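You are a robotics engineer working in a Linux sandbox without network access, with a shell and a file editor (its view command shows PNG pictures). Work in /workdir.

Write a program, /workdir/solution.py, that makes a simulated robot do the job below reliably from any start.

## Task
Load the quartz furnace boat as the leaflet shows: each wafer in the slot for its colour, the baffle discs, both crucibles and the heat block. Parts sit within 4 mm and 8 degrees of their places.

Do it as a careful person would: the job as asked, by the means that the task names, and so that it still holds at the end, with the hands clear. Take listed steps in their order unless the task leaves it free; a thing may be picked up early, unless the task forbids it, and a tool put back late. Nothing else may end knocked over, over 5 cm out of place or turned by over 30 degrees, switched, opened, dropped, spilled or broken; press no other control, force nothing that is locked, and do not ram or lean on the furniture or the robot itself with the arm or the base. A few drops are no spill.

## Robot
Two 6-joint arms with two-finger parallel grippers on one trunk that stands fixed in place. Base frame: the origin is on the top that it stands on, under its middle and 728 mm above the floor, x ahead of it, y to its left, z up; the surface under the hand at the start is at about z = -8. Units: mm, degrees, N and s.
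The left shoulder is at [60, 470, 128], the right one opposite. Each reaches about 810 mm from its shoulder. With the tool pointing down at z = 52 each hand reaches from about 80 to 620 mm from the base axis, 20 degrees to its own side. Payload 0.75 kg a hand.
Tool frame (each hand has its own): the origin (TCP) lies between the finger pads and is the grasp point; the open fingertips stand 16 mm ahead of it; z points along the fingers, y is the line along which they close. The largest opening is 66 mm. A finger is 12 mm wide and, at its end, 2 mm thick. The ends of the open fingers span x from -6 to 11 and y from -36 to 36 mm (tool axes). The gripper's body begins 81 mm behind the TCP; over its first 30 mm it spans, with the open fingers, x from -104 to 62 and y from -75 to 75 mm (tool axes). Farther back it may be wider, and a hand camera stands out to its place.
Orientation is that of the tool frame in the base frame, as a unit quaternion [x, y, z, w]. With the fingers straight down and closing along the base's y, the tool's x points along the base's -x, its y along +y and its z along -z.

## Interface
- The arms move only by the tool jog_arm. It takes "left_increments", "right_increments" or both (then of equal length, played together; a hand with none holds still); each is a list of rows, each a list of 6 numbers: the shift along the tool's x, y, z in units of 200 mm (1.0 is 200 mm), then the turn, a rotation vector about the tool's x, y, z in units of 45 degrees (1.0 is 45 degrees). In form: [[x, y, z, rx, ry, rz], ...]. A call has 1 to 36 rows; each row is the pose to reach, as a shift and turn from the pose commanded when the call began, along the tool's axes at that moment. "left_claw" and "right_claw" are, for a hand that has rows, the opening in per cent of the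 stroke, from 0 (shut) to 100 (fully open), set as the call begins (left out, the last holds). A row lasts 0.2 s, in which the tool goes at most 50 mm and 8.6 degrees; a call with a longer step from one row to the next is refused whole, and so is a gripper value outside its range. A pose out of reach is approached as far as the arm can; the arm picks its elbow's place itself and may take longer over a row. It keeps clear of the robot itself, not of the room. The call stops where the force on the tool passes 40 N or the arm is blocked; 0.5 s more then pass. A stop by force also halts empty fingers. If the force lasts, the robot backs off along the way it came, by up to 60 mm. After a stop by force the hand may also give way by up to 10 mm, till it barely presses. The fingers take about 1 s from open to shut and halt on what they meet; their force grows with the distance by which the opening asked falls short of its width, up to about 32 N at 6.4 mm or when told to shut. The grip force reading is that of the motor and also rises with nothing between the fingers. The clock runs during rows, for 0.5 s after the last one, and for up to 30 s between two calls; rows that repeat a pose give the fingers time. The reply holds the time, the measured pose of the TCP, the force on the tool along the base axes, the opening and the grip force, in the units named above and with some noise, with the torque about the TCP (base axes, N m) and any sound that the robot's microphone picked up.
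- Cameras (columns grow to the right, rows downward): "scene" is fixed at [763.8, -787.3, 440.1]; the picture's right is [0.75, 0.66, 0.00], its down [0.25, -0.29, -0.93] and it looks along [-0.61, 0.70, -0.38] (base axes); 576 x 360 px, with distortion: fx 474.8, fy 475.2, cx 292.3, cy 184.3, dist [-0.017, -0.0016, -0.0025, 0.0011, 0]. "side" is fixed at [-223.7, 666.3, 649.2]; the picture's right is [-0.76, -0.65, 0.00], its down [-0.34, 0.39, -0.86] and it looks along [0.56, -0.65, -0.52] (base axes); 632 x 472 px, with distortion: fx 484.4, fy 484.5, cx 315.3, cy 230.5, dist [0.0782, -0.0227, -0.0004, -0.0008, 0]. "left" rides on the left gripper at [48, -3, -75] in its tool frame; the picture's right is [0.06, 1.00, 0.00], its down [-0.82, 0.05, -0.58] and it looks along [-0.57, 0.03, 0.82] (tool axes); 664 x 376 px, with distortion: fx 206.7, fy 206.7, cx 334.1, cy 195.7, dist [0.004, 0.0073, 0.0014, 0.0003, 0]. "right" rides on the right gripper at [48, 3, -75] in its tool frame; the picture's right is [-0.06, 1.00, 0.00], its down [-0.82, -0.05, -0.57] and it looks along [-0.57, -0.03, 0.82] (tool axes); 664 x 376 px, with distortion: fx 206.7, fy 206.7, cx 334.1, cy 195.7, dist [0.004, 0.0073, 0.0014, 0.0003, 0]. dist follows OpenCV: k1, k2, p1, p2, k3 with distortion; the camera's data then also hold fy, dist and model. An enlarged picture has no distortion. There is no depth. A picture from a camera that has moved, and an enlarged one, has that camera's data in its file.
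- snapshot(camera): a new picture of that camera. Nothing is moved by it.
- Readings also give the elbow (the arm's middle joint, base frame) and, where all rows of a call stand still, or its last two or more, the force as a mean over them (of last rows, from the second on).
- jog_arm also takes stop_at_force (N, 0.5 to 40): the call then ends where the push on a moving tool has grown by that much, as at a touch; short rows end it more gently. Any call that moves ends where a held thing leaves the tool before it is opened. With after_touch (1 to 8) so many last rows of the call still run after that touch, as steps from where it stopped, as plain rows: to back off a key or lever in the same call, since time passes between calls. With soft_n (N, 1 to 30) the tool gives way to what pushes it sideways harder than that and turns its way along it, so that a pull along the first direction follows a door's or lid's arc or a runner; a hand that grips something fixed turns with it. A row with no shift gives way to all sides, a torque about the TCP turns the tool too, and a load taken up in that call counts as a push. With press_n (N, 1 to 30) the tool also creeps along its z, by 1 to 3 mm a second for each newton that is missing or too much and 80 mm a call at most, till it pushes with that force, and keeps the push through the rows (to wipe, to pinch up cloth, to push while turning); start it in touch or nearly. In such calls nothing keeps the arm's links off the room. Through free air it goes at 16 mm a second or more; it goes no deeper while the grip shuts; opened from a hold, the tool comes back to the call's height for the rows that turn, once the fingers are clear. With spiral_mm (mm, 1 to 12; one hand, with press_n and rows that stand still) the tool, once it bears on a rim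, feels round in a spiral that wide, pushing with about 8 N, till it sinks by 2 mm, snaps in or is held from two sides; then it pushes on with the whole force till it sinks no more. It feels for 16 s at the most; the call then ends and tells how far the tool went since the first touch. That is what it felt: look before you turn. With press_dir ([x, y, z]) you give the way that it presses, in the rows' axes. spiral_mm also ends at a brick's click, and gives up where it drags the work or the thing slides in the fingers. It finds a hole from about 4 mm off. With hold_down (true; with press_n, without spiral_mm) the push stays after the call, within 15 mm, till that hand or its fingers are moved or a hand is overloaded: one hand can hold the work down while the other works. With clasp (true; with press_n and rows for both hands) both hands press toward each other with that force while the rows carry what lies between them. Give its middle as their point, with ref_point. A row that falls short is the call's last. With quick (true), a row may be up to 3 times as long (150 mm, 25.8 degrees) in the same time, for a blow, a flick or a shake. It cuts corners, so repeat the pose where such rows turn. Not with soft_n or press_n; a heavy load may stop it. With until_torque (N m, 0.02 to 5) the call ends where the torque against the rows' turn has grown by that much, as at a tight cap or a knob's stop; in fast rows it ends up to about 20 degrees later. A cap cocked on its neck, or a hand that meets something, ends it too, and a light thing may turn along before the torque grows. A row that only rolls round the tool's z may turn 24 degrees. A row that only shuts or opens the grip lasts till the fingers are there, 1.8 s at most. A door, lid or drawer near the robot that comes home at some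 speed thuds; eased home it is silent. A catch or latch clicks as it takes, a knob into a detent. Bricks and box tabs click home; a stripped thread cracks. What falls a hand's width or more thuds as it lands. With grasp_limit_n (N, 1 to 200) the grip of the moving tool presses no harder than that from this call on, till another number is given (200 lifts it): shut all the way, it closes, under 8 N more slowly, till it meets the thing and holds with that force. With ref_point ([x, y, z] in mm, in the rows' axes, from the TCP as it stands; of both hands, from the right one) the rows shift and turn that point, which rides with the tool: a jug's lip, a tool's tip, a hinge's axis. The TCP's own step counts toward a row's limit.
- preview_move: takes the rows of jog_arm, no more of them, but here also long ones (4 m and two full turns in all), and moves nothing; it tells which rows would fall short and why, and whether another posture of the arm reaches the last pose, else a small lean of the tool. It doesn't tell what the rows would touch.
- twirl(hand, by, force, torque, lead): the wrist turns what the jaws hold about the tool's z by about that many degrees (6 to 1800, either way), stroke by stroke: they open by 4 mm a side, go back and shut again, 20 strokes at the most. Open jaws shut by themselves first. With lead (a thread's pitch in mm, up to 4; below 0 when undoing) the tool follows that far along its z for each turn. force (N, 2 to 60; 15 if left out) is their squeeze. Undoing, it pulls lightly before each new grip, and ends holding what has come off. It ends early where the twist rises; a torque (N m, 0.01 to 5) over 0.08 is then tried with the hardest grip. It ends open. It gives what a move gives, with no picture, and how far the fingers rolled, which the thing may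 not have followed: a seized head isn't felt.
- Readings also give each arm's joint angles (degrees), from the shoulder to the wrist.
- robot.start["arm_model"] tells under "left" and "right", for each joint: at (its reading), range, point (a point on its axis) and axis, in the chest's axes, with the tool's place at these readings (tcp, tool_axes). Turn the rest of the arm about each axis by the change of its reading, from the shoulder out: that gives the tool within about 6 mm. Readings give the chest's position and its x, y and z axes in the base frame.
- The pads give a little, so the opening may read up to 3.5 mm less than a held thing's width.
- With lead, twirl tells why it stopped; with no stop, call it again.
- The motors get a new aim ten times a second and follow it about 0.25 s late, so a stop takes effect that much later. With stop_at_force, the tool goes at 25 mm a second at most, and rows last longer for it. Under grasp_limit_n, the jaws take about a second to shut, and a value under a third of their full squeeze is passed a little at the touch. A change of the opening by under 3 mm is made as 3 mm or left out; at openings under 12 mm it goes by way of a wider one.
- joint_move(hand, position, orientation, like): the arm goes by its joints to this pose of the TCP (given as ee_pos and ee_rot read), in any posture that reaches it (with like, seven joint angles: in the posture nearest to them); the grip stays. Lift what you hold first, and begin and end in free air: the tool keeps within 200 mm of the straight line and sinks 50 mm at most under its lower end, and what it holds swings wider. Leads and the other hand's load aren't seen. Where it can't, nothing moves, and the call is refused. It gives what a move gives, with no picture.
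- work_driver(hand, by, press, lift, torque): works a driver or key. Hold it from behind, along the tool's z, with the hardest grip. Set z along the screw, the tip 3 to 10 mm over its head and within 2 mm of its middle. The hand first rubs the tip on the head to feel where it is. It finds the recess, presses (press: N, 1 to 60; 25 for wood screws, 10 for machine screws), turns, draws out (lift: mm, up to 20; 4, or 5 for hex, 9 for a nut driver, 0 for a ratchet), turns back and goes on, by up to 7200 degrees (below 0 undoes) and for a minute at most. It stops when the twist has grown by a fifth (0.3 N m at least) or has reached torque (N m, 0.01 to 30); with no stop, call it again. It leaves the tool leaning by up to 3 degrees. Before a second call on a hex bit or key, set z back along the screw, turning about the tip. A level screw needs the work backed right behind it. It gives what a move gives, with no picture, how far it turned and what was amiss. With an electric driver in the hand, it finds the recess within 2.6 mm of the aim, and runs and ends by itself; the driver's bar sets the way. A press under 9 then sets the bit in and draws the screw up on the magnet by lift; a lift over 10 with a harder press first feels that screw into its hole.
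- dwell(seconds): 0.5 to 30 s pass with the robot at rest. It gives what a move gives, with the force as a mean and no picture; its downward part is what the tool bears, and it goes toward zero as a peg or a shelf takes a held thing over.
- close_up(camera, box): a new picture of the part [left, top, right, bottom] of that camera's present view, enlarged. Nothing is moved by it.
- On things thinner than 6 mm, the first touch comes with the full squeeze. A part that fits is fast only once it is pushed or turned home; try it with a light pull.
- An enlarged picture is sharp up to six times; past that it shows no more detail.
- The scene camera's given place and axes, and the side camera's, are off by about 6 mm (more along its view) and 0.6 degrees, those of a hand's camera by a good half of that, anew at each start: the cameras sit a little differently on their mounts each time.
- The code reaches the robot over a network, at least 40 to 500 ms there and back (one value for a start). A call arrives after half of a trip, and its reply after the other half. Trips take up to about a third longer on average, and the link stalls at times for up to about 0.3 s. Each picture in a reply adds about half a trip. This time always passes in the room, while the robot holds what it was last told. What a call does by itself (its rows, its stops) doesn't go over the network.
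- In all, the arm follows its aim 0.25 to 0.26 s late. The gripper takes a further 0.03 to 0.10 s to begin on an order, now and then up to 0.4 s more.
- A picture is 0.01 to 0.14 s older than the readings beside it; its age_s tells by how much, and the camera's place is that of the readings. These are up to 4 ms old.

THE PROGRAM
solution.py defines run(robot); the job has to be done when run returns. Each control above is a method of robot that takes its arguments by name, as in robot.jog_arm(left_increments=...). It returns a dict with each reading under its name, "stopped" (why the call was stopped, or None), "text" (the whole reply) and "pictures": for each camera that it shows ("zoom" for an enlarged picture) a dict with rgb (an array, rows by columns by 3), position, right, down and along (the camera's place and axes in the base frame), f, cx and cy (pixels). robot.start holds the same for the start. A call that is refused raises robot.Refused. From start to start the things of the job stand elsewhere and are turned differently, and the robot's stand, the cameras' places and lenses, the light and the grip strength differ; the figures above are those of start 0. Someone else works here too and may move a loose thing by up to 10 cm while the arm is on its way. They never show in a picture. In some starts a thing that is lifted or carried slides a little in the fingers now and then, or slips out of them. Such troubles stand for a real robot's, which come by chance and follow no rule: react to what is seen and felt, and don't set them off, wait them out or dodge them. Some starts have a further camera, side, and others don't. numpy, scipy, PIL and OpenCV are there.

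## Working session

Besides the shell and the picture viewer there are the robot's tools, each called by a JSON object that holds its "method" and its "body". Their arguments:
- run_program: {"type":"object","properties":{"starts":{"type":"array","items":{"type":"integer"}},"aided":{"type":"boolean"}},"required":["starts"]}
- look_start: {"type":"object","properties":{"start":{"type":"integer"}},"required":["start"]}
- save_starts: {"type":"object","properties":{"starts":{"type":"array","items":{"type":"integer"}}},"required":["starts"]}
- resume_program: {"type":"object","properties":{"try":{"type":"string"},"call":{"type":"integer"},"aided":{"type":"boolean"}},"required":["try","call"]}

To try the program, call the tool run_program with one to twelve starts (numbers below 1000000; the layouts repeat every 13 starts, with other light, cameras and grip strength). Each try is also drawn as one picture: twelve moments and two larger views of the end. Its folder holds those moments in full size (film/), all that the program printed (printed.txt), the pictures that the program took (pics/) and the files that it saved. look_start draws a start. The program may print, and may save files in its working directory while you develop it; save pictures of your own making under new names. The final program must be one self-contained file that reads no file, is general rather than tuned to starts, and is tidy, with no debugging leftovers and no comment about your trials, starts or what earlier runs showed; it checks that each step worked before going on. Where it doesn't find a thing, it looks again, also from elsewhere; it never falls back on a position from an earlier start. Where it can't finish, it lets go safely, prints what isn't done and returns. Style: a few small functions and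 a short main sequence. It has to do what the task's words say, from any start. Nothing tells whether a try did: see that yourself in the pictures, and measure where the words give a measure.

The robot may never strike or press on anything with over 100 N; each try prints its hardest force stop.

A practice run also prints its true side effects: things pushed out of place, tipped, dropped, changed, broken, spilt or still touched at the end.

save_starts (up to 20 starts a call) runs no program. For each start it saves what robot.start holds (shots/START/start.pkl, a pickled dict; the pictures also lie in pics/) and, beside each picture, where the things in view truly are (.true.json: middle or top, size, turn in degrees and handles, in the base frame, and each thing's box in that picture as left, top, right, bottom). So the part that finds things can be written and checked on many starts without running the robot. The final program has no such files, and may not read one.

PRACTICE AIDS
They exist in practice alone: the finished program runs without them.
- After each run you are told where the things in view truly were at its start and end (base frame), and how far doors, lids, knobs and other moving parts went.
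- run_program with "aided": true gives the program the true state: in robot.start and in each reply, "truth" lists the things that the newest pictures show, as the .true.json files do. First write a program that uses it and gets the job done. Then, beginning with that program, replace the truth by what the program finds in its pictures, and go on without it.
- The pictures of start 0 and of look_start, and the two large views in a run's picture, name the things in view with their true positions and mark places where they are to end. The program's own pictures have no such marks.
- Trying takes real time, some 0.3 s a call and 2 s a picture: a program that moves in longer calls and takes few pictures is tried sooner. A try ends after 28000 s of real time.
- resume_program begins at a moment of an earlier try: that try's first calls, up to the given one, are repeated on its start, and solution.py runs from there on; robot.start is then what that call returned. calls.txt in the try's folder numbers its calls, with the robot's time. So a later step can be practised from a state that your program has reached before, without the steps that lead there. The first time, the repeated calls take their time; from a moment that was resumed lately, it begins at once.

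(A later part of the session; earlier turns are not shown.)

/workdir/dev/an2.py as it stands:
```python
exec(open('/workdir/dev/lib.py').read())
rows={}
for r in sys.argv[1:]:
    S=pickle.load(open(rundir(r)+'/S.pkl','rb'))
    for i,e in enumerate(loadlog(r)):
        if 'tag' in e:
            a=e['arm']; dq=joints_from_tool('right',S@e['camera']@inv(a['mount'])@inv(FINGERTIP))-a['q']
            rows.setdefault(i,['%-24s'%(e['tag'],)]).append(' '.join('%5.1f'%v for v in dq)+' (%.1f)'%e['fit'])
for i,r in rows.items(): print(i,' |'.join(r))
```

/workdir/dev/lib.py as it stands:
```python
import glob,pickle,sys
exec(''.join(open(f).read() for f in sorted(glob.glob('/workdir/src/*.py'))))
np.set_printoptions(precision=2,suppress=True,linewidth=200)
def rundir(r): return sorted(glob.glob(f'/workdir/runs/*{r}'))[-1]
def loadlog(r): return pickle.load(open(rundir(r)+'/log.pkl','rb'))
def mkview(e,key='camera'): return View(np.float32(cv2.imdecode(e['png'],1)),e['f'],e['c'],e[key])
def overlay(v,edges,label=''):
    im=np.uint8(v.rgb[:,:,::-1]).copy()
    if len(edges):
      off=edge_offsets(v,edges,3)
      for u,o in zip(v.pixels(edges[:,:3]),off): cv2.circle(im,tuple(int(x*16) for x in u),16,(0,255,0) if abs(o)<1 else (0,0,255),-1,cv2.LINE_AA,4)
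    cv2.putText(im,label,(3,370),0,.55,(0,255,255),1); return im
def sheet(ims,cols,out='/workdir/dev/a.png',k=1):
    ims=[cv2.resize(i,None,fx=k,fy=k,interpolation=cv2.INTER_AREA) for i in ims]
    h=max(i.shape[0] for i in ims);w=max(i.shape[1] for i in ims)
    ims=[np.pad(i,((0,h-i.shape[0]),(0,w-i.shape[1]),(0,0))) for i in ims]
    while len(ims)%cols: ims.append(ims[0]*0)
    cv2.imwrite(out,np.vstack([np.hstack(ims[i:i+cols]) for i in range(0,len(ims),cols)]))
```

{"method": "run_program", "body": {"starts": [0,11], "aided": true}}

```text
start 0: the program ran to its end; ended at 141 s after 75 calls; force stops 0; side effects: none; picture: runs/009_start0/film.png
truly, at the start (base frame, mm): coated wafer middle [220.0, 155.0, 27.0], turned 2.0 degrees; dummy wafer middle [250.0, 156.0, 27.0], turned 2.0 degrees; baffle disc middle [280.0, 158.0, 27.0], turned 2.0 degrees; coated wafer middle [310.0, 159.0, 27.0], turned 2.0 degrees; coated wafer middle [340.0, 160.0, 27.0], turned 2.0 degrees; coated wafer middle [245.0, -454.0, 27.0], turned 2.0 degrees; coated wafer middle [274.0, -453.0, 27.0], turned 2.0 degrees; baffle disc middle [304.0, -452.0, 27.0], turned 2.0 degrees; coated wafer middle [334.0, -451.0, 27.0], turned 2.0 degrees; dummy wafer middle [364.0, -450.0, 27.0], turned 2.0 degrees; sulfur crucible middle [426.0, -138.0, 3.0], turned 95.0 degrees; oxide crucible middle [85.0, 117.0, 3.0], turned -79.0 degrees; heat block middle [214.0, -302.0, 15.0], turned 83.0 degrees; gun chimney middle [249.0, 567.0, 87.0], turned -88.0 degrees; ground shield middle [249.0, 567.0, 47.0], turned -88.0 degrees; eroded target middle [246.0, 396.0, 20.0], turned -88.0 degrees
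truly, at the end (base frame, mm): coated wafer middle [220.0, 155.0, 27.0], turned 2.0 degrees; dummy wafer middle [250.0, 156.0, 27.0], turned 2.0 degrees; baffle disc middle [280.0, 158.0, 27.0], turned 2.0 degrees; coated wafer middle [310.0, 159.0, 27.0], turned 2.0 degrees; coated wafer middle [340.0, 160.0, 27.0], turned 2.0 degrees; coated wafer middle [245.0, -454.0, 27.0], turned 2.0 degrees; coated wafer middle [274.0, -453.0, 27.0], turned 2.0 degrees; baffle disc middle [304.0, -452.0, 27.0], turned 2.0 degrees; coated wafer middle [334.0, -451.0, 27.0], turned 2.0 degrees; dummy wafer middle [364.0, -450.0, 27.0], turned 2.0 degrees; sulfur crucible middle [426.0, -138.0, 3.0], turned 95.0 degrees; oxide crucible middle [85.0, 117.0, 3.0], turned -79.0 degrees; heat block middle [214.0, -302.0, 15.0], turned 83.0 degrees; quartz boat middle [307.0, -147.0, 15.0], turned -88.0 degrees; gun chimney middle [249.0, 567.0, 87.0], turned -88.0 degrees; ground shield middle [249.0, 567.0, 47.0], turned -88.0 degrees

start 11: the program ran to its end; ended at 104 s after 75 calls; force stops 0; side effects: none; picture: runs/009_start11/film.png
truly, at the start (base frame, mm): coated wafer middle [240.0, 210.0, 25.0], turned 2.0 degrees; dummy wafer middle [270.0, 211.0, 25.0], turned 2.0 degrees; baffle disc middle [300.0, 213.0, 25.0], turned 2.0 degrees; coated wafer middle [330.0, 214.0, 25.0], turned 2.0 degrees; coated wafer middle [360.0, 215.0, 25.0], turned 2.0 degrees; coated wafer middle [266.0, -399.0, 25.0], turned 2.0 degrees; coated wafer middle [296.0, -398.0, 25.0], turned 2.0 degrees; baffle disc middle [326.0, -397.0, 25.0], turned 2.0 degrees; coated wafer middle [356.0, -395.0, 25.0], turned 2.0 degrees; dummy wafer middle [386.0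, -394.0, 25.0], turned 2.0 degrees; sulfur crucible middle [447.0, -159.0, 1.0], turned -47.0 degrees; oxide crucible middle [181.0, -240.0, 1.0], turned 125.0 degrees; heat block middle [433.0, -73.0, 13.0], turned 169.0 degrees; quartz boat middle [328.0, -91.0, 13.0], turned -88.0 degrees; furnace boat leaflet middle [624.0, -82.0, 123.0], turned -80.0 degrees
truly, at the end (base frame, mm): coated wafer middle [240.0, 210.0, 25.0], turned 2.0 degrees; dummy wafer middle [270.0, 211.0, 25.0], turned 2.0 degrees; baffle disc middle [300.0, 213.0, 25.0], turned 2.0 degrees; coated wafer middle [330.0, 214.0, 25.0], turned 2.0 degrees; coated wafer middle [360.0, 215.0, 25.0], turned 2.0 degrees; coated wafer middle [266.0, -399.0, 25.0], turned 2.0 degrees; coated wafer middle [296.0, -398.0, 25.0], turned 2.0 degrees; baffle disc middle [326.0, -397.0, 25.0], turned 2.0 degrees; coated wafer middle [356.0, -395.0, 25.0], turned 2.0 degrees; dummy wafer middle [386.0, -394.0, 25.0], turned 2.0 degrees; sulfur crucible middle [447.0, -159.0, 1.0], turned -47.0 degrees; oxide crucible middle [181.0, -240.0, 1.0], turned 125.0 degrees; heat block middle [433.0, -73.0, 13.0], turned 169.0 degrees; quartz boat middle [328.0, -91.0, 13.0], turned -88.0 degrees; gun chimney middle [268.0, 622.0, 85.0], turned -88.0 degrees; eroded target middle [265.0, 451.0, 18.0], turned -88.0 degrees
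```

```bash
cd /workdir; python3 dev/an2.py start0 start11
```

```text
3 (0, -60, 110, 0, 0)      |  1.4  -0.2   0.8  -2.3  -1.4   0.8 (1.0) | -1.6  -0.1   0.3   3.1   0.9  -0.7 (1.0)
4 (0, -60, 70, 0, 0)       |  1.4  -0.1   0.7  -2.4  -1.2   0.9 (1.0) | -1.6  -0.1   0.3   3.0   0.9  -0.6 (1.0)
5 (0, -55, 70, 0, 0)       |  1.4  -0.1   0.7  -2.4  -1.3   1.0 (1.0) | -1.6  -0.1   0.2   3.0   1.0  -0.7 (1.0)
6 (0, -65, 70, 0, 0)       |  1.4  -0.2   0.8  -2.5  -1.4   1.0 (1.0) | -1.6  -0.1   0.2   3.1   1.0  -0.7 (1.0)
7 (5, -65, 70, 0, 0)       |  1.4  -0.1   0.6  -2.4  -1.2   1.0 (0.9) | -1.6   0.0   0.1   3.1   1.1  -0.8 (0.9)
8 (-5, -65, 70, 0, 0)      |  1.5  -0.1   0.6  -2.5  -1.3   1.1 (1.0) | -1.6  -0.1   0.3   3.1   1.0  -0.7 (1.0)
9 (0, -60, 70, 5, 0)       |  1.4  -0.1   0.6  -2.4  -1.2   1.0 (1.0) | -1.6  -0.1   0.3   3.0   1.0  -0.6 (1.0)
10 (0, -60, 70, -5, 0)      |  1.4  -0.1   0.6  -2.4  -1.3   1.0 (1.0) | -1.6  -0.1   0.3   3.1   0.9  -0.8 (1.0)
11 (0, -60, 100, 0, 0)      |  1.4  -0.1   0.7  -2.3  -1.2   0.8 (1.0) | -1.6  -0.2   0.4   3.1   0.8  -0.8 (1.0)
12 (0, -60, 70, 0, 15)      |  1.6   0.1   0.6  -2.9  -1.0   1.6 (1.0) | -1.6  -0.0   0.3   2.9   0.8  -0.4 (1.0)
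13 (0, -60, 70, 0, 0)       |  1.4  -0.1   0.6  -2.4  -1.2   1.0 (1.0) | -1.5  -0.2   0.4   3.0   0.9  -0.6 (1.0)
14 (0, -60, 70, 0, -15)     |  1.3  -0.2   0.7  -2.1  -1.3   0.7 (1.0) | -1.5  -0.0   0.0   3.0   1.3  -0.7 (1.0)
15 (0, -60, 70, 0, 0)       |  1.4  -0.1   0.7  -2.4  -1.2   1.0 (1.0) | -1.6  -0.1   0.3   3.0   1.0  -0.7 (1.0)
16 (0, -60, 90, 45, 0)      |  1.4  -0.2   0.7  -2.6  -1.2   1.0 (0.9) | -1.8  -0.0   0.2   3.1   1.2  -0.9 (0.9)
17 (0, -60, 90, 90, 0)      |  1.1  -0.0   0.6  -2.6  -1.0   0.7 (1.0) | -1.9   0.1  -0.1   3.2   1.4  -1.0 (1.0)
18 (0, -60, 90, 135, 0)     |  0.9   0.4  -0.0  -2.4  -0.7   0.4 (1.0) | -2.1   0.5  -0.6   3.4   1.7  -1.3 (1.0)
19 (0, -60, 90, 90, 0)      |  1.1   0.0   0.5  -2.6  -1.0   0.7 (0.9) | -1.9   0.1  -0.1   3.2   1.4  -1.1 (1.0)
20 (0, -60, 90, 90, 15)     |  1.2  -0.0   0.5  -2.7  -1.3   0.8 (0.9) | -2.0   0.3  -0.2   3.5   1.6  -1.4 (1.0)
21 (0, -60, 90, 90, 0)      |  1.1  -0.0   0.5  -2.6  -1.0   0.7 (1.0) | -2.0   0.1  -0.0   3.2   1.4  -1.1 (1.0)
22 (0, -60, 90, 90, -15)    |  1.0   0.1   0.4  -2.4  -0.8   0.6 (1.0) | -1.9  -0.0   0.1   3.0   1.2  -0.9 (1.0)
23 (0, -60, 90, 90, 0)      |  1.2   0.1   0.5  -2.6  -1.0   0.8 (1.0) | -2.0   0.1  -0.1   3.2   1.4  -1.1 (1.0)
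24 (0, -60, 90, 0, 0)       |  1.4  -0.1   0.6  -2.4  -1.2   0.9 (0.9) | -1.7  -0.1   0.3   3.1   0.9  -0.8 (0.9)
25 (0, -60, 90, -45, 0)     |  1.5  -0.0   0.6  -2.3  -1.5   1.0 (0.9) | -1.6   0.1   0.0   3.0   1.1  -0.7 (0.9)
26 (0, -60, 90, 0, 0)       |  1.4  -0.2   0.8  -2.3  -1.4   0.9 (0.9) | -1.6  -0.1   0.4   3.1   0.9  -0.7 (1.0)
27 (15, -305, 100, 90, 0)   |  1.2   0.0   0.0  -2.6  -0.2   0.6 (0.8) | -2.0   1.3  -1.4   3.3   2.1  -1.2 (0.8)
28 (15, -305, 80, 90, 0)    |  1.1   0.0   0.1  -2.6  -0.3   0.6 (0.8) | -2.0   1.2  -1.4   3.2   2.2  -1.3 (0.9)
29 (-15, -325, 80, 90, 25)  |  1.0  -0.7   0.5  -2.6  -0.9   0.6 (0.7) | -1.5   1.3  -1.5   2.7   2.1  -0.3 (0.8)
30 (-45, -335, 80, 90, 40)  |  0.7  -0.7   0.8  -2.2  -1.1   0.0 (0.7) | -1.2   1.2  -1.2   3.1   1.7  -0.3 (0.8)
31 (0, -60, 90, 0, 0)       |  1.4  -0.1   0.7  -2.4  -1.2   0.9 (0.9) | -1.6  -0.1   0.3   3.1   1.0  -0.8 (1.0)
32 (0, 110, 90, 90, 0)      |  1.0   0.2   0.3  -2.6  -0.9   0.5 (1.0) | -1.7  -0.1   0.3   3.1   1.4  -0.8 (0.9)
33 (-15, 260, 85, 90, 35)   |  1.0   0.2   0.1  -3.0  -0.7   0.9 (0.7) | -1.7  -0.5   0.9   3.6   1.2  -1.1 (0.7)
34 (15, 255, 70, 90, 50)    |  1.0   0.2   0.1  -3.0  -1.2   0.8 (0.6) | -1.7   0.1   0.1   4.2   1.8  -1.6 (0.7)
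35 (45, 255, 70, 90, 55)    |  1.0   0.5  -0.2  -2.5  -1.2   0.3 (0.7) | -1.8  -0.7   0.5   2.5   2.2  -0.0 (0.6)
36 (0, -60, 90, 0, 0)       |  1.4  -0.1   0.7  -2.4  -1.2   1.0 (0.9) | -1.7  -0.1   0.3   3.1   0.9  -0.9 (1.0)
```

```bash
cd /workdir && wc -l src/*.py dev/*.py && cat src/a_geom.py
```

```text
   96 src/a_geom.py
  236 src/b_vision.py
  219 src/c_arm.py
    9 dev/an2.py
   23 dev/exp.py
   39 dev/hooks.py
   26 dev/kin.py
   13 dev/lay.py
   18 dev/lib.py
   27 dev/m1.py
   68 dev/m2.py
   26 dev/m3.py
   47 dev/m4.py
   54 dev/m5.py
   48 dev/m6.py
   49 dev/m7.py
    9 dev/mont.py
   19 dev/off1.py
    3 dev/show.py
   29 dev/t1.py
   22 dev/t2.py
 1080 total
"""Load the quartz furnace boat in the leaflet's order.

All poses are 4 x 4 matrices in mm. Unless said otherwise they are in the boat's frame: the origin on
the bench under the boat's middle, x across the boat away from the robot, y along it to the left, z up.
A hand's pose is that of the point between its fingertips. The arms' readings are only roughly true,
so each hand finds its pose by matching the edges of the boat and racks in its camera's picture.
"""
import itertools
from dataclasses import dataclass

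import cv2
import numpy as np
from numpy.linalg import inv, norm
from scipy.optimize import least_squares, linear_sum_assignment
from scipy.spatial.transform import Rotation

# ---------------------------------------------------------------- the work

SLOT_Y = -136.0 + 22.0 * np.arange(10)
POCKET_Y = (110.0, 166.0)
CRADLE_Y = -176.0
MARKS = np.array([(-42.0, y, 8.2) for y in (*SLOT_Y, *POCKET_Y)])
RACKS = ((-15.0, -305.0), (-15.0, 305.0))
RACK_X = (-60.0, -30.0, 0.0, 30.0, 60.0)
DISC_R, RACK_SEAT_Z, BOAT_SEAT_Z = 25.4, 35.3, 41.3
BOAT_TOP, RACK_TOP = 38.0, 33.0
RACK_BASE = (82.0, 30.0, 4.0)

# ---------------------------------------------------------------- the robot

SHOULDER = {"left": np.array([60.0, 470.0, 128.0]), "right": np.array([60.0, -470.0, 128.0])}
ELBOW, FOREARM, WRIST = np.array([59.55, 0.0, 300.0]), 300.0, 199.75
STROKE = 66.0
DOWN = np.diag([-1.0, 1.0, -1.0])


class Trouble(Exception):
    """A step did not work."""


def turn(axes, degrees):
    return Rotation.from_euler(axes, degrees, degrees=True).as_matrix()


def pose(position=(0, 0, 0), rotation=np.eye(3)):
    matrix = np.eye(4)
    matrix[:3, :3], matrix[:3, 3] = rotation, position
    return matrix


def nudge(step):
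    """The pose for a shift (mm) and a rotation vector (degrees)."""
    return pose(step[:3], cv2.Rodrigues(np.radians(step[3:]))[0])


def step_between(a, b):
    """The shift and rotation vector that lead from pose a to pose b, along a's axes."""
    change = inv(a) @ b
    return np.r_[change[:3, 3], Rotation.from_matrix(change[:3, :3]).as_rotvec(degrees=True)]


def moved(matrix, points):
    return np.asarray(points, float) @ matrix[:3, :3].T + matrix[:3, 3]


def raised(matrix, height):
    return pose((0, 0, height)) @ matrix


def hand_pose(position, yaw=0.0, tilt=0.0):
    """Fingers down, closing across the heading yaw, and pointing toward it by tilt."""
    return pose(position, turn("ZY", [yaw, -tilt]) @ DOWN)


FINGERTIP = pose((2.0, 0.0, 15.0))


def tool_from_joints(side, q):
    """The TCP's pose in the base frame."""
    upper = turn("ZY", q[:2])
    fore = upper @ turn("y", q[2])
    tool = fore @ turn("ZYZ", q[3:])
    return pose(SHOULDER[side] + upper @ ELBOW + fore[:, 2] * FOREARM + tool[:, 2] * WRIST, tool)


def joints_from_tool(side, tool):
    wrist = tool[:3, 3] - tool[:3, 2] * WRIST - SHOULDER[side]
    upper, crook = norm(ELBOW), np.arctan2(ELBOW[0], ELBOW[2])
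    bend = np.arccos(np.clip((wrist @ wrist - upper ** 2 - FOREARM ** 2) / (2 * upper * FOREARM), -1, 0.995))
    lean = np.arctan2(norm(wrist[:2]), wrist[2]) - np.arctan2(FOREARM * np.sin(bend), upper + FOREARM * np.cos(bend))
    q = np.degrees([np.arctan2(wrist[1], wrist[0]), lean - crook, bend + crook])
    rest = turn("ZY", [q[0], q[1] + q[2]]).T @ tool[:3, :3]
    return np.r_[q, np.degrees([np.arctan2(rest[1, 2], rest[0, 2]), np.arccos(np.clip(rest[2, 2], -1, 1)),
                                np.arctan2(rest[2, 1], -rest[2, 0])])]
```

```bash
cd /workdir && cat src/b_vision.py
```

```text
# ---------------------------------------------------------------- edges to be seen
# An edge point is a row of: place (3), direction (3), sign (1 where it is brighter on its left as seen
# from above, -1 where darker, 0 if unknown), and a side (3) from which the edge is no outline.

def line_edge(a, b, sign, not_from=(0, 0, 0), spacing=3.5):
    a, b = np.array(a, float), np.array(b, float)
    count = max(2, int(norm(b - a) / spacing))
    places = a + np.outer((np.arange(count) + 0.8) / (count + 0.6), b - a)
    return np.c_[places, np.tile([*(b - a) / norm(b - a), sign, *not_from], (count, 1))]


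def face_edges(x0, x1, y0, y1, z, sign, outline=False, spacing=3.5):
    corners = [(x0, y0, z), (x1, y0, z), (x1, y1, z), (x0, y1, z), (x0, y0, z)]
    outward = np.array([(0, -1, 0), (1, 0, 0), (0, 1, 0), (-1, 0, 0)]) * outline
    return np.vstack([line_edge(a, b, sign, out, spacing) for a, b, out in zip(corners, corners[1:], outward)])


def slab_edges(x0, x1, y0, y1, z0, z1, sign):
    return np.vstack([face_edges(x0, x1, y0, y1, z0, sign, spacing=5),
                      face_edges(x0, x1, y0, y1, z1, sign, outline=True, spacing=5)])


def tooth_edges(slots, wide, top):
    """The tops of two rows of teeth along y; the slots numbered in wide are cut for thick discs."""
    gaps = [3.6 if i in wide else 2.5 for i in range(len(slots))]
    starts = [slots[0] - 7 - gaps[0], *np.add(slots, gaps)]
    ends = [*np.subtract(slots, gaps), slots[-1] + 7 + gaps[-1]]
    return np.vstack([face_edges(x, x + 10.2, a, b, top, 1) for a, b in zip(starts, ends) for x in (-23.7, 13.5)])


def moved_edges(matrix, edges):
    rotation = matrix[:3, :3].T
    return np.c_[moved(matrix, edges[:, :3]), edges[:, 3:6] @ rotation, edges[:, 6], edges[:, 7:] @ rotation]


def fixed_edges():
    parts = [face_edges(x - 7.1, x + 7.1, y - 6.65, y + 6.65, z, 1) for x, y, z in MARKS]
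    parts += [slab_edges(-51.8, 39.6, -214.1, 214.1, 0.3, 7.7, -1), slab_edges(-23.6, 23.6, -197.7, 197.7, 8.1, 13, 1),
              tooth_edges(SLOT_Y, (0, 9), BOAT_TOP)]
    length, width, height = RACK_BASE
    for x, y in RACKS:
        parts += [slab_edges(x - length, x + length, y - width, y + width, 0.3, height, 1),
                  moved_edges(pose((x, y, 0), turn("z", 90)), tooth_edges(RACK_X, (2,), RACK_TOP))]
    return np.vstack(parts)


def fixed_boxes():
    """The fixed solids, each as its lowest and highest corner."""
    boxes = [(-51.8, -214.1, 0, 39.6, 214.1, 7.7), (-23.6, -197.7, 8, 23.6, 197.7, 13),
             (-23.7, -146.6, 13, -13.5, 72.6, BOAT_TOP), (13.5, -146.6, 13, 23.7, 72.6, BOAT_TOP),
             (-17, 84, 13, 17, 192, 19), (-25, -197, 13, 25, -155, 27), (96, -212, 0, 156, -172, 20)]
    boxes += [(x, y - 11, 8, x + 6, y + 11, 16) for x in (-30.5, 24.5) for y in (-176, 138)]
    boxes += [(-16, y, 8, 16, y + 7, 16) for y in (-205.5, 198.5)]
    length, width, height = RACK_BASE
    for x, y in RACKS:
        boxes += [(x - length, y - width, 0, x + length, y + width, height)]
        boxes += [(x - 69.5, y + side, height, x + 69.5, y + side + 10.2, RACK_TOP) for side in (-23.7, 13.5)]
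    return np.array(boxes, float).reshape(-1, 2, 3)


EDGES, BOXES = fixed_edges(), fixed_boxes()


def rim_edges(disc, thickness, eye):
    """The outline of a disc, whose axis is its y, as seen from eye."""
    angle = np.radians(np.arange(0, 360, 8))
    outward = np.c_[np.cos(angle), 0 * angle, np.sin(angle)]
    eye = moved(inv(disc), eye)
    places = outward * DISC_R
    places[:, 1] = np.sign(eye[1]) * np.sign(DISC_R - outward @ eye) * thickness / 2
    return moved_edges(disc, np.c_[places, np.cross(outward, (0, 1, 0)), np.zeros((len(angle), 4))])


def finger_outline(opening, side):
    """A finger's outline as its hand's camera sees it, in the hand's frame."""
    corners = np.array([(10.85, 15.05, -30), (5, 1.5, 0), (5, -0.07, 0), (-5, -0.13, 0), (-19.6, 3.98, -40)])
    return (corners + (0, opening / 2, 0)) * (1, side, 1)


def finger_edges(opening):
    return np.vstack([line_edge(a, b, -side, spacing=1.0) for side in (-1, 1)
                      for a, b in itertools.pairwise(finger_outline(opening, side))])


def in_sight(points, eye, boxes, discs):
    """Which points have none of the boxes and discs between them and the eye."""
    rays = eye - points
    rays = rays / norm(rays, axis=1, keepdims=True) + 1e-9
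    spans = (boxes + [[0.15], [-0.15]] - points[:, None, None]) / rays[:, None, None]
    free = (spans.max(2).min(2) < np.maximum(spans.min(2).max(2), 0)).all(1)
    for disc in discs:
        local, along = moved(inv(disc), points), rays @ disc[:3, :3]
        for face in (-1.0, 1.0):
            distance = (face - local[:, 1]) / along[:, 1]
            reach = norm((local + along * distance[:, None])[:, ::2], axis=1)
            on_rim = (abs(local[:, 1]) < 2) & (abs(norm(local[:, ::2], axis=1) - DISC_R) < 0.01)
            free &= on_rim | (distance < 0) | (reach > DISC_R + 1)
    return free


# ---------------------------------------------------------------- matching edges in a picture

@dataclass
class View:
    """An undistorted picture, its lens and its camera's pose."""
    rgb: np.ndarray
    focal: float
    centre: np.ndarray
    camera: np.ndarray

    @property
    def eye(self):
        return self.camera[:3, 3]

    def pixels(self, points, camera=None):
        local = moved(inv(self.camera if camera is None else camera), points)
        return local[..., :2] / np.maximum(local[..., 2:], 1.0) * self.focal + self.centre

    def on_level(self, pixels, z):
        """Where the pixels' rays meet the level z."""
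        rays = np.c_[(np.atleast_2d(pixels) - self.centre) / self.focal, np.ones(np.size(pixels) // 2)]
        rays = rays @ self.camera[:3, :3].T
        return self.eye + rays * ((z - self.eye[2]) / np.minimum(rays[:, 2:], -0.05))

    def inside(self, pixels, margin=4):
        return ((pixels >= margin) & (pixels < np.array(self.rgb.shape[1::-1]) - margin - 1)).all(-1)

    def slopes(self, points):
        """How the points' pixels change with a nudge of the camera: points x 2 x 6."""
        return np.stack([(self.pixels(points, self.camera @ nudge(0.01 * step)) - self.pixels(points)) / 0.01
                         for step in np.eye(6)], -1)

    def normals(self, edges):
        along = self.pixels(edges[:, :3] + 0.1 * edges[:, 3:6]) - self.pixels(edges[:, :3])
        return np.c_[along[:, 1], -along[:, 0]] / (norm(along, axis=1, keepdims=True) + 1e-9)


def sample(image, pixels):
    grid = np.float32(pixels).reshape(-1, pixels.shape[-2], 2)
    values = cv2.remap(image, grid, None, cv2.INTER_LINEAR, borderMode=cv2.BORDER_REPLICATE)
    return values.reshape(pixels.shape[:-1] + image.shape[2:])


def search_camera(view, edges, spread):
    """Move the view's camera to the best of many poses drawn from the covariance spread."""
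    edges = edges[::max(1, len(edges) // 250)]
    random = np.random.default_rng(0)
    scale = np.linalg.cholesky(spread)
    pixels, normals = view.pixels(edges[:, :3]), view.normals(edges)
    slopes = view.slopes(edges[:, :3]) @ scale
    doubt = np.sqrt((slopes ** 2).sum((1, 2)).mean())
    widest = 2.5 * view.focal / np.median(norm(edges[:, :3] - view.eye, axis=1))
    best, width = np.zeros((1, 6)), 1.3
    while True:
        blur = np.clip(doubt * width / 3, 1.2, max(widest, 1.2))
        grey = cv2.GaussianBlur(view.rgb.mean(2), (0, 0), blur)
        gradient = np.dstack([cv2.Sobel(grey, -1, 1, 0), cv2.Sobel(grey, -1, 0, 1)]) * np.float32(blur / 100)
        tries = np.vstack([best, best[np.arange(3000) % len(best)] + width * random.normal(size=(3000, 6))])
        contrast = np.tanh((sample(gradient, pixels + np.einsum("pij,tj->tpi", slopes, tries)) * normals).sum(2))
        score = np.where(edges[:, 6] == 0, abs(contrast), contrast * edges[:, 6]).mean(1) - 0.003 * (tries ** 2).sum(1)
        best, width = tries[np.argsort(-score)[:40]], width / 2
        if doubt * width < 1.5:
            view.camera = view.camera @ nudge(scale @ best[0])
            return


def edge_offsets(view, edges, reach):
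    """For each edge point, the pixels along its normal to the picture's edge; nan where there is none."""
    offsets = np.arange(-reach - 1, reach + 1.1, 0.5)
    grid = view.pixels(edges[:, :3])[:, None] + view.normals(edges)[:, None] * offsets[:, None]
    colours = sample(cv2.GaussianBlur(view.rgb, (0, 0), 0.8), grid)
    change = colours[:, 2:] - colours[:, :-2]
    strength = norm(change, axis=2) * np.where(change.sum(2) * edges[:, 6:7] < 0, -1, 1)
    before, here, after = strength[:, :-2], strength[:, 1:-1], strength[:, 2:]
    peaks = np.where((here >= before) & (here > after) & (here > 5), here, 0) / (1 + (offsets[2:-2] / reach) ** 2)
    at = np.arange(len(edges)), peaks.argmax(1)
    fine = 0.25 * (before[at] - after[at]) / np.minimum(before[at] - 2 * here[at] + after[at], -1e-6)
    return np.where(peaks[at] > 0, offsets[2:-2][at[1]] + fine, np.nan)


def adjust_camera(view, points, targets, normals, guess, spread, tolerance):
    """Move the camera so that the points meet their target pixels along the normals; give its covariance."""
    for _ in range(4):
        slopes = np.einsum("pi,pij->pj", normals, view.slopes(points))
        misses = ((targets - view.pixels(points)) * normals).sum(1)
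        weighted = slopes.T * (0.7 / (1 + (misses / tolerance) ** 2))
        left = inv(weighted @ slopes + inv(spread))
        view.camera = view.camera @ nudge(left @ (weighted @ misses + inv(spread) @ step_between(view.camera, guess)))
    return left


def match_edges(view, edges_in, spread):
    """Correct the view's camera by the edges edges_in(view); give its covariance and the share that fit."""
    guess, left = view.camera, spread
    if len(edges_in(view)) < 40:
        return spread, 0.0
    search_camera(view, edges_in(view), spread)
    for reach in (6, 4, 3, 2):
        edges = edges_in(view)
        offsets = edge_offsets(view, edges, reach) if len(edges) else np.zeros(0)
        found = np.isfinite(offsets)
        if found.sum() < 25:
            return spread, 0.0
        points, normals = edges[found, :3], view.normals(edges[found])
        targets = view.pixels(points) + normals * offsets[found, None]
        left = adjust_camera(view, points, targets, normals, guess, spread, reach / 4)
    return left, np.mean(abs(edge_offsets(view, edges, 3)) < 1.0)


def level_map(view, z, half=450):
    """The picture laid flat on the level z at 1 px per mm, and the x, y of its first row and column."""
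    origin = view.eye[:2] - half
    x, y = np.mgrid[:2 * half, :2 * half]
    pixels = view.pixels(np.dstack([x + origin[0], y + origin[1], np.full(x.shape, z)]))
    return sample(view.rgb, pixels) * view.inside(pixels, 0)[..., None], origin


def find_marks(view):
    """The x, y of the twelve colour marks beside the boat, or None."""
    flat, origin = level_map(view, MARKS[0, 2])
    bright = cv2.GaussianBlur(flat.max(2), (0, 0), 1)
    dark, light = cv2.erode(bright, np.ones((19, 19))), cv2.dilate(bright, np.ones((7, 7)))
    spots = (bright > (dark + light) / 2) & (bright > 1.25 * dark + 8)
    _, _, stats, centres = cv2.connectedComponentsWithStats(np.uint8(spots), connectivity=4)
    square = (stats[:, 2:4].min(1) > 8) & (stats[:, 2:4].max(1) < 23) & (stats[:, 4] > 90)
    centres = centres[square, ::-1] + origin
    length = MARKS[-1, 1] - MARKS[0, 1]
    for first, last in itertools.permutations(centres, 2):
        if abs(norm(last - first) / length - 1) < 0.15:
            expected = first + np.outer((MARKS[:, 1] - MARKS[0, 1]) / length, last - first)
            misses = norm(expected[:, None] - centres, axis=2)
            if misses.min(1).max() < 10:
                return centres[misses.argmin(1)]
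    return None
```

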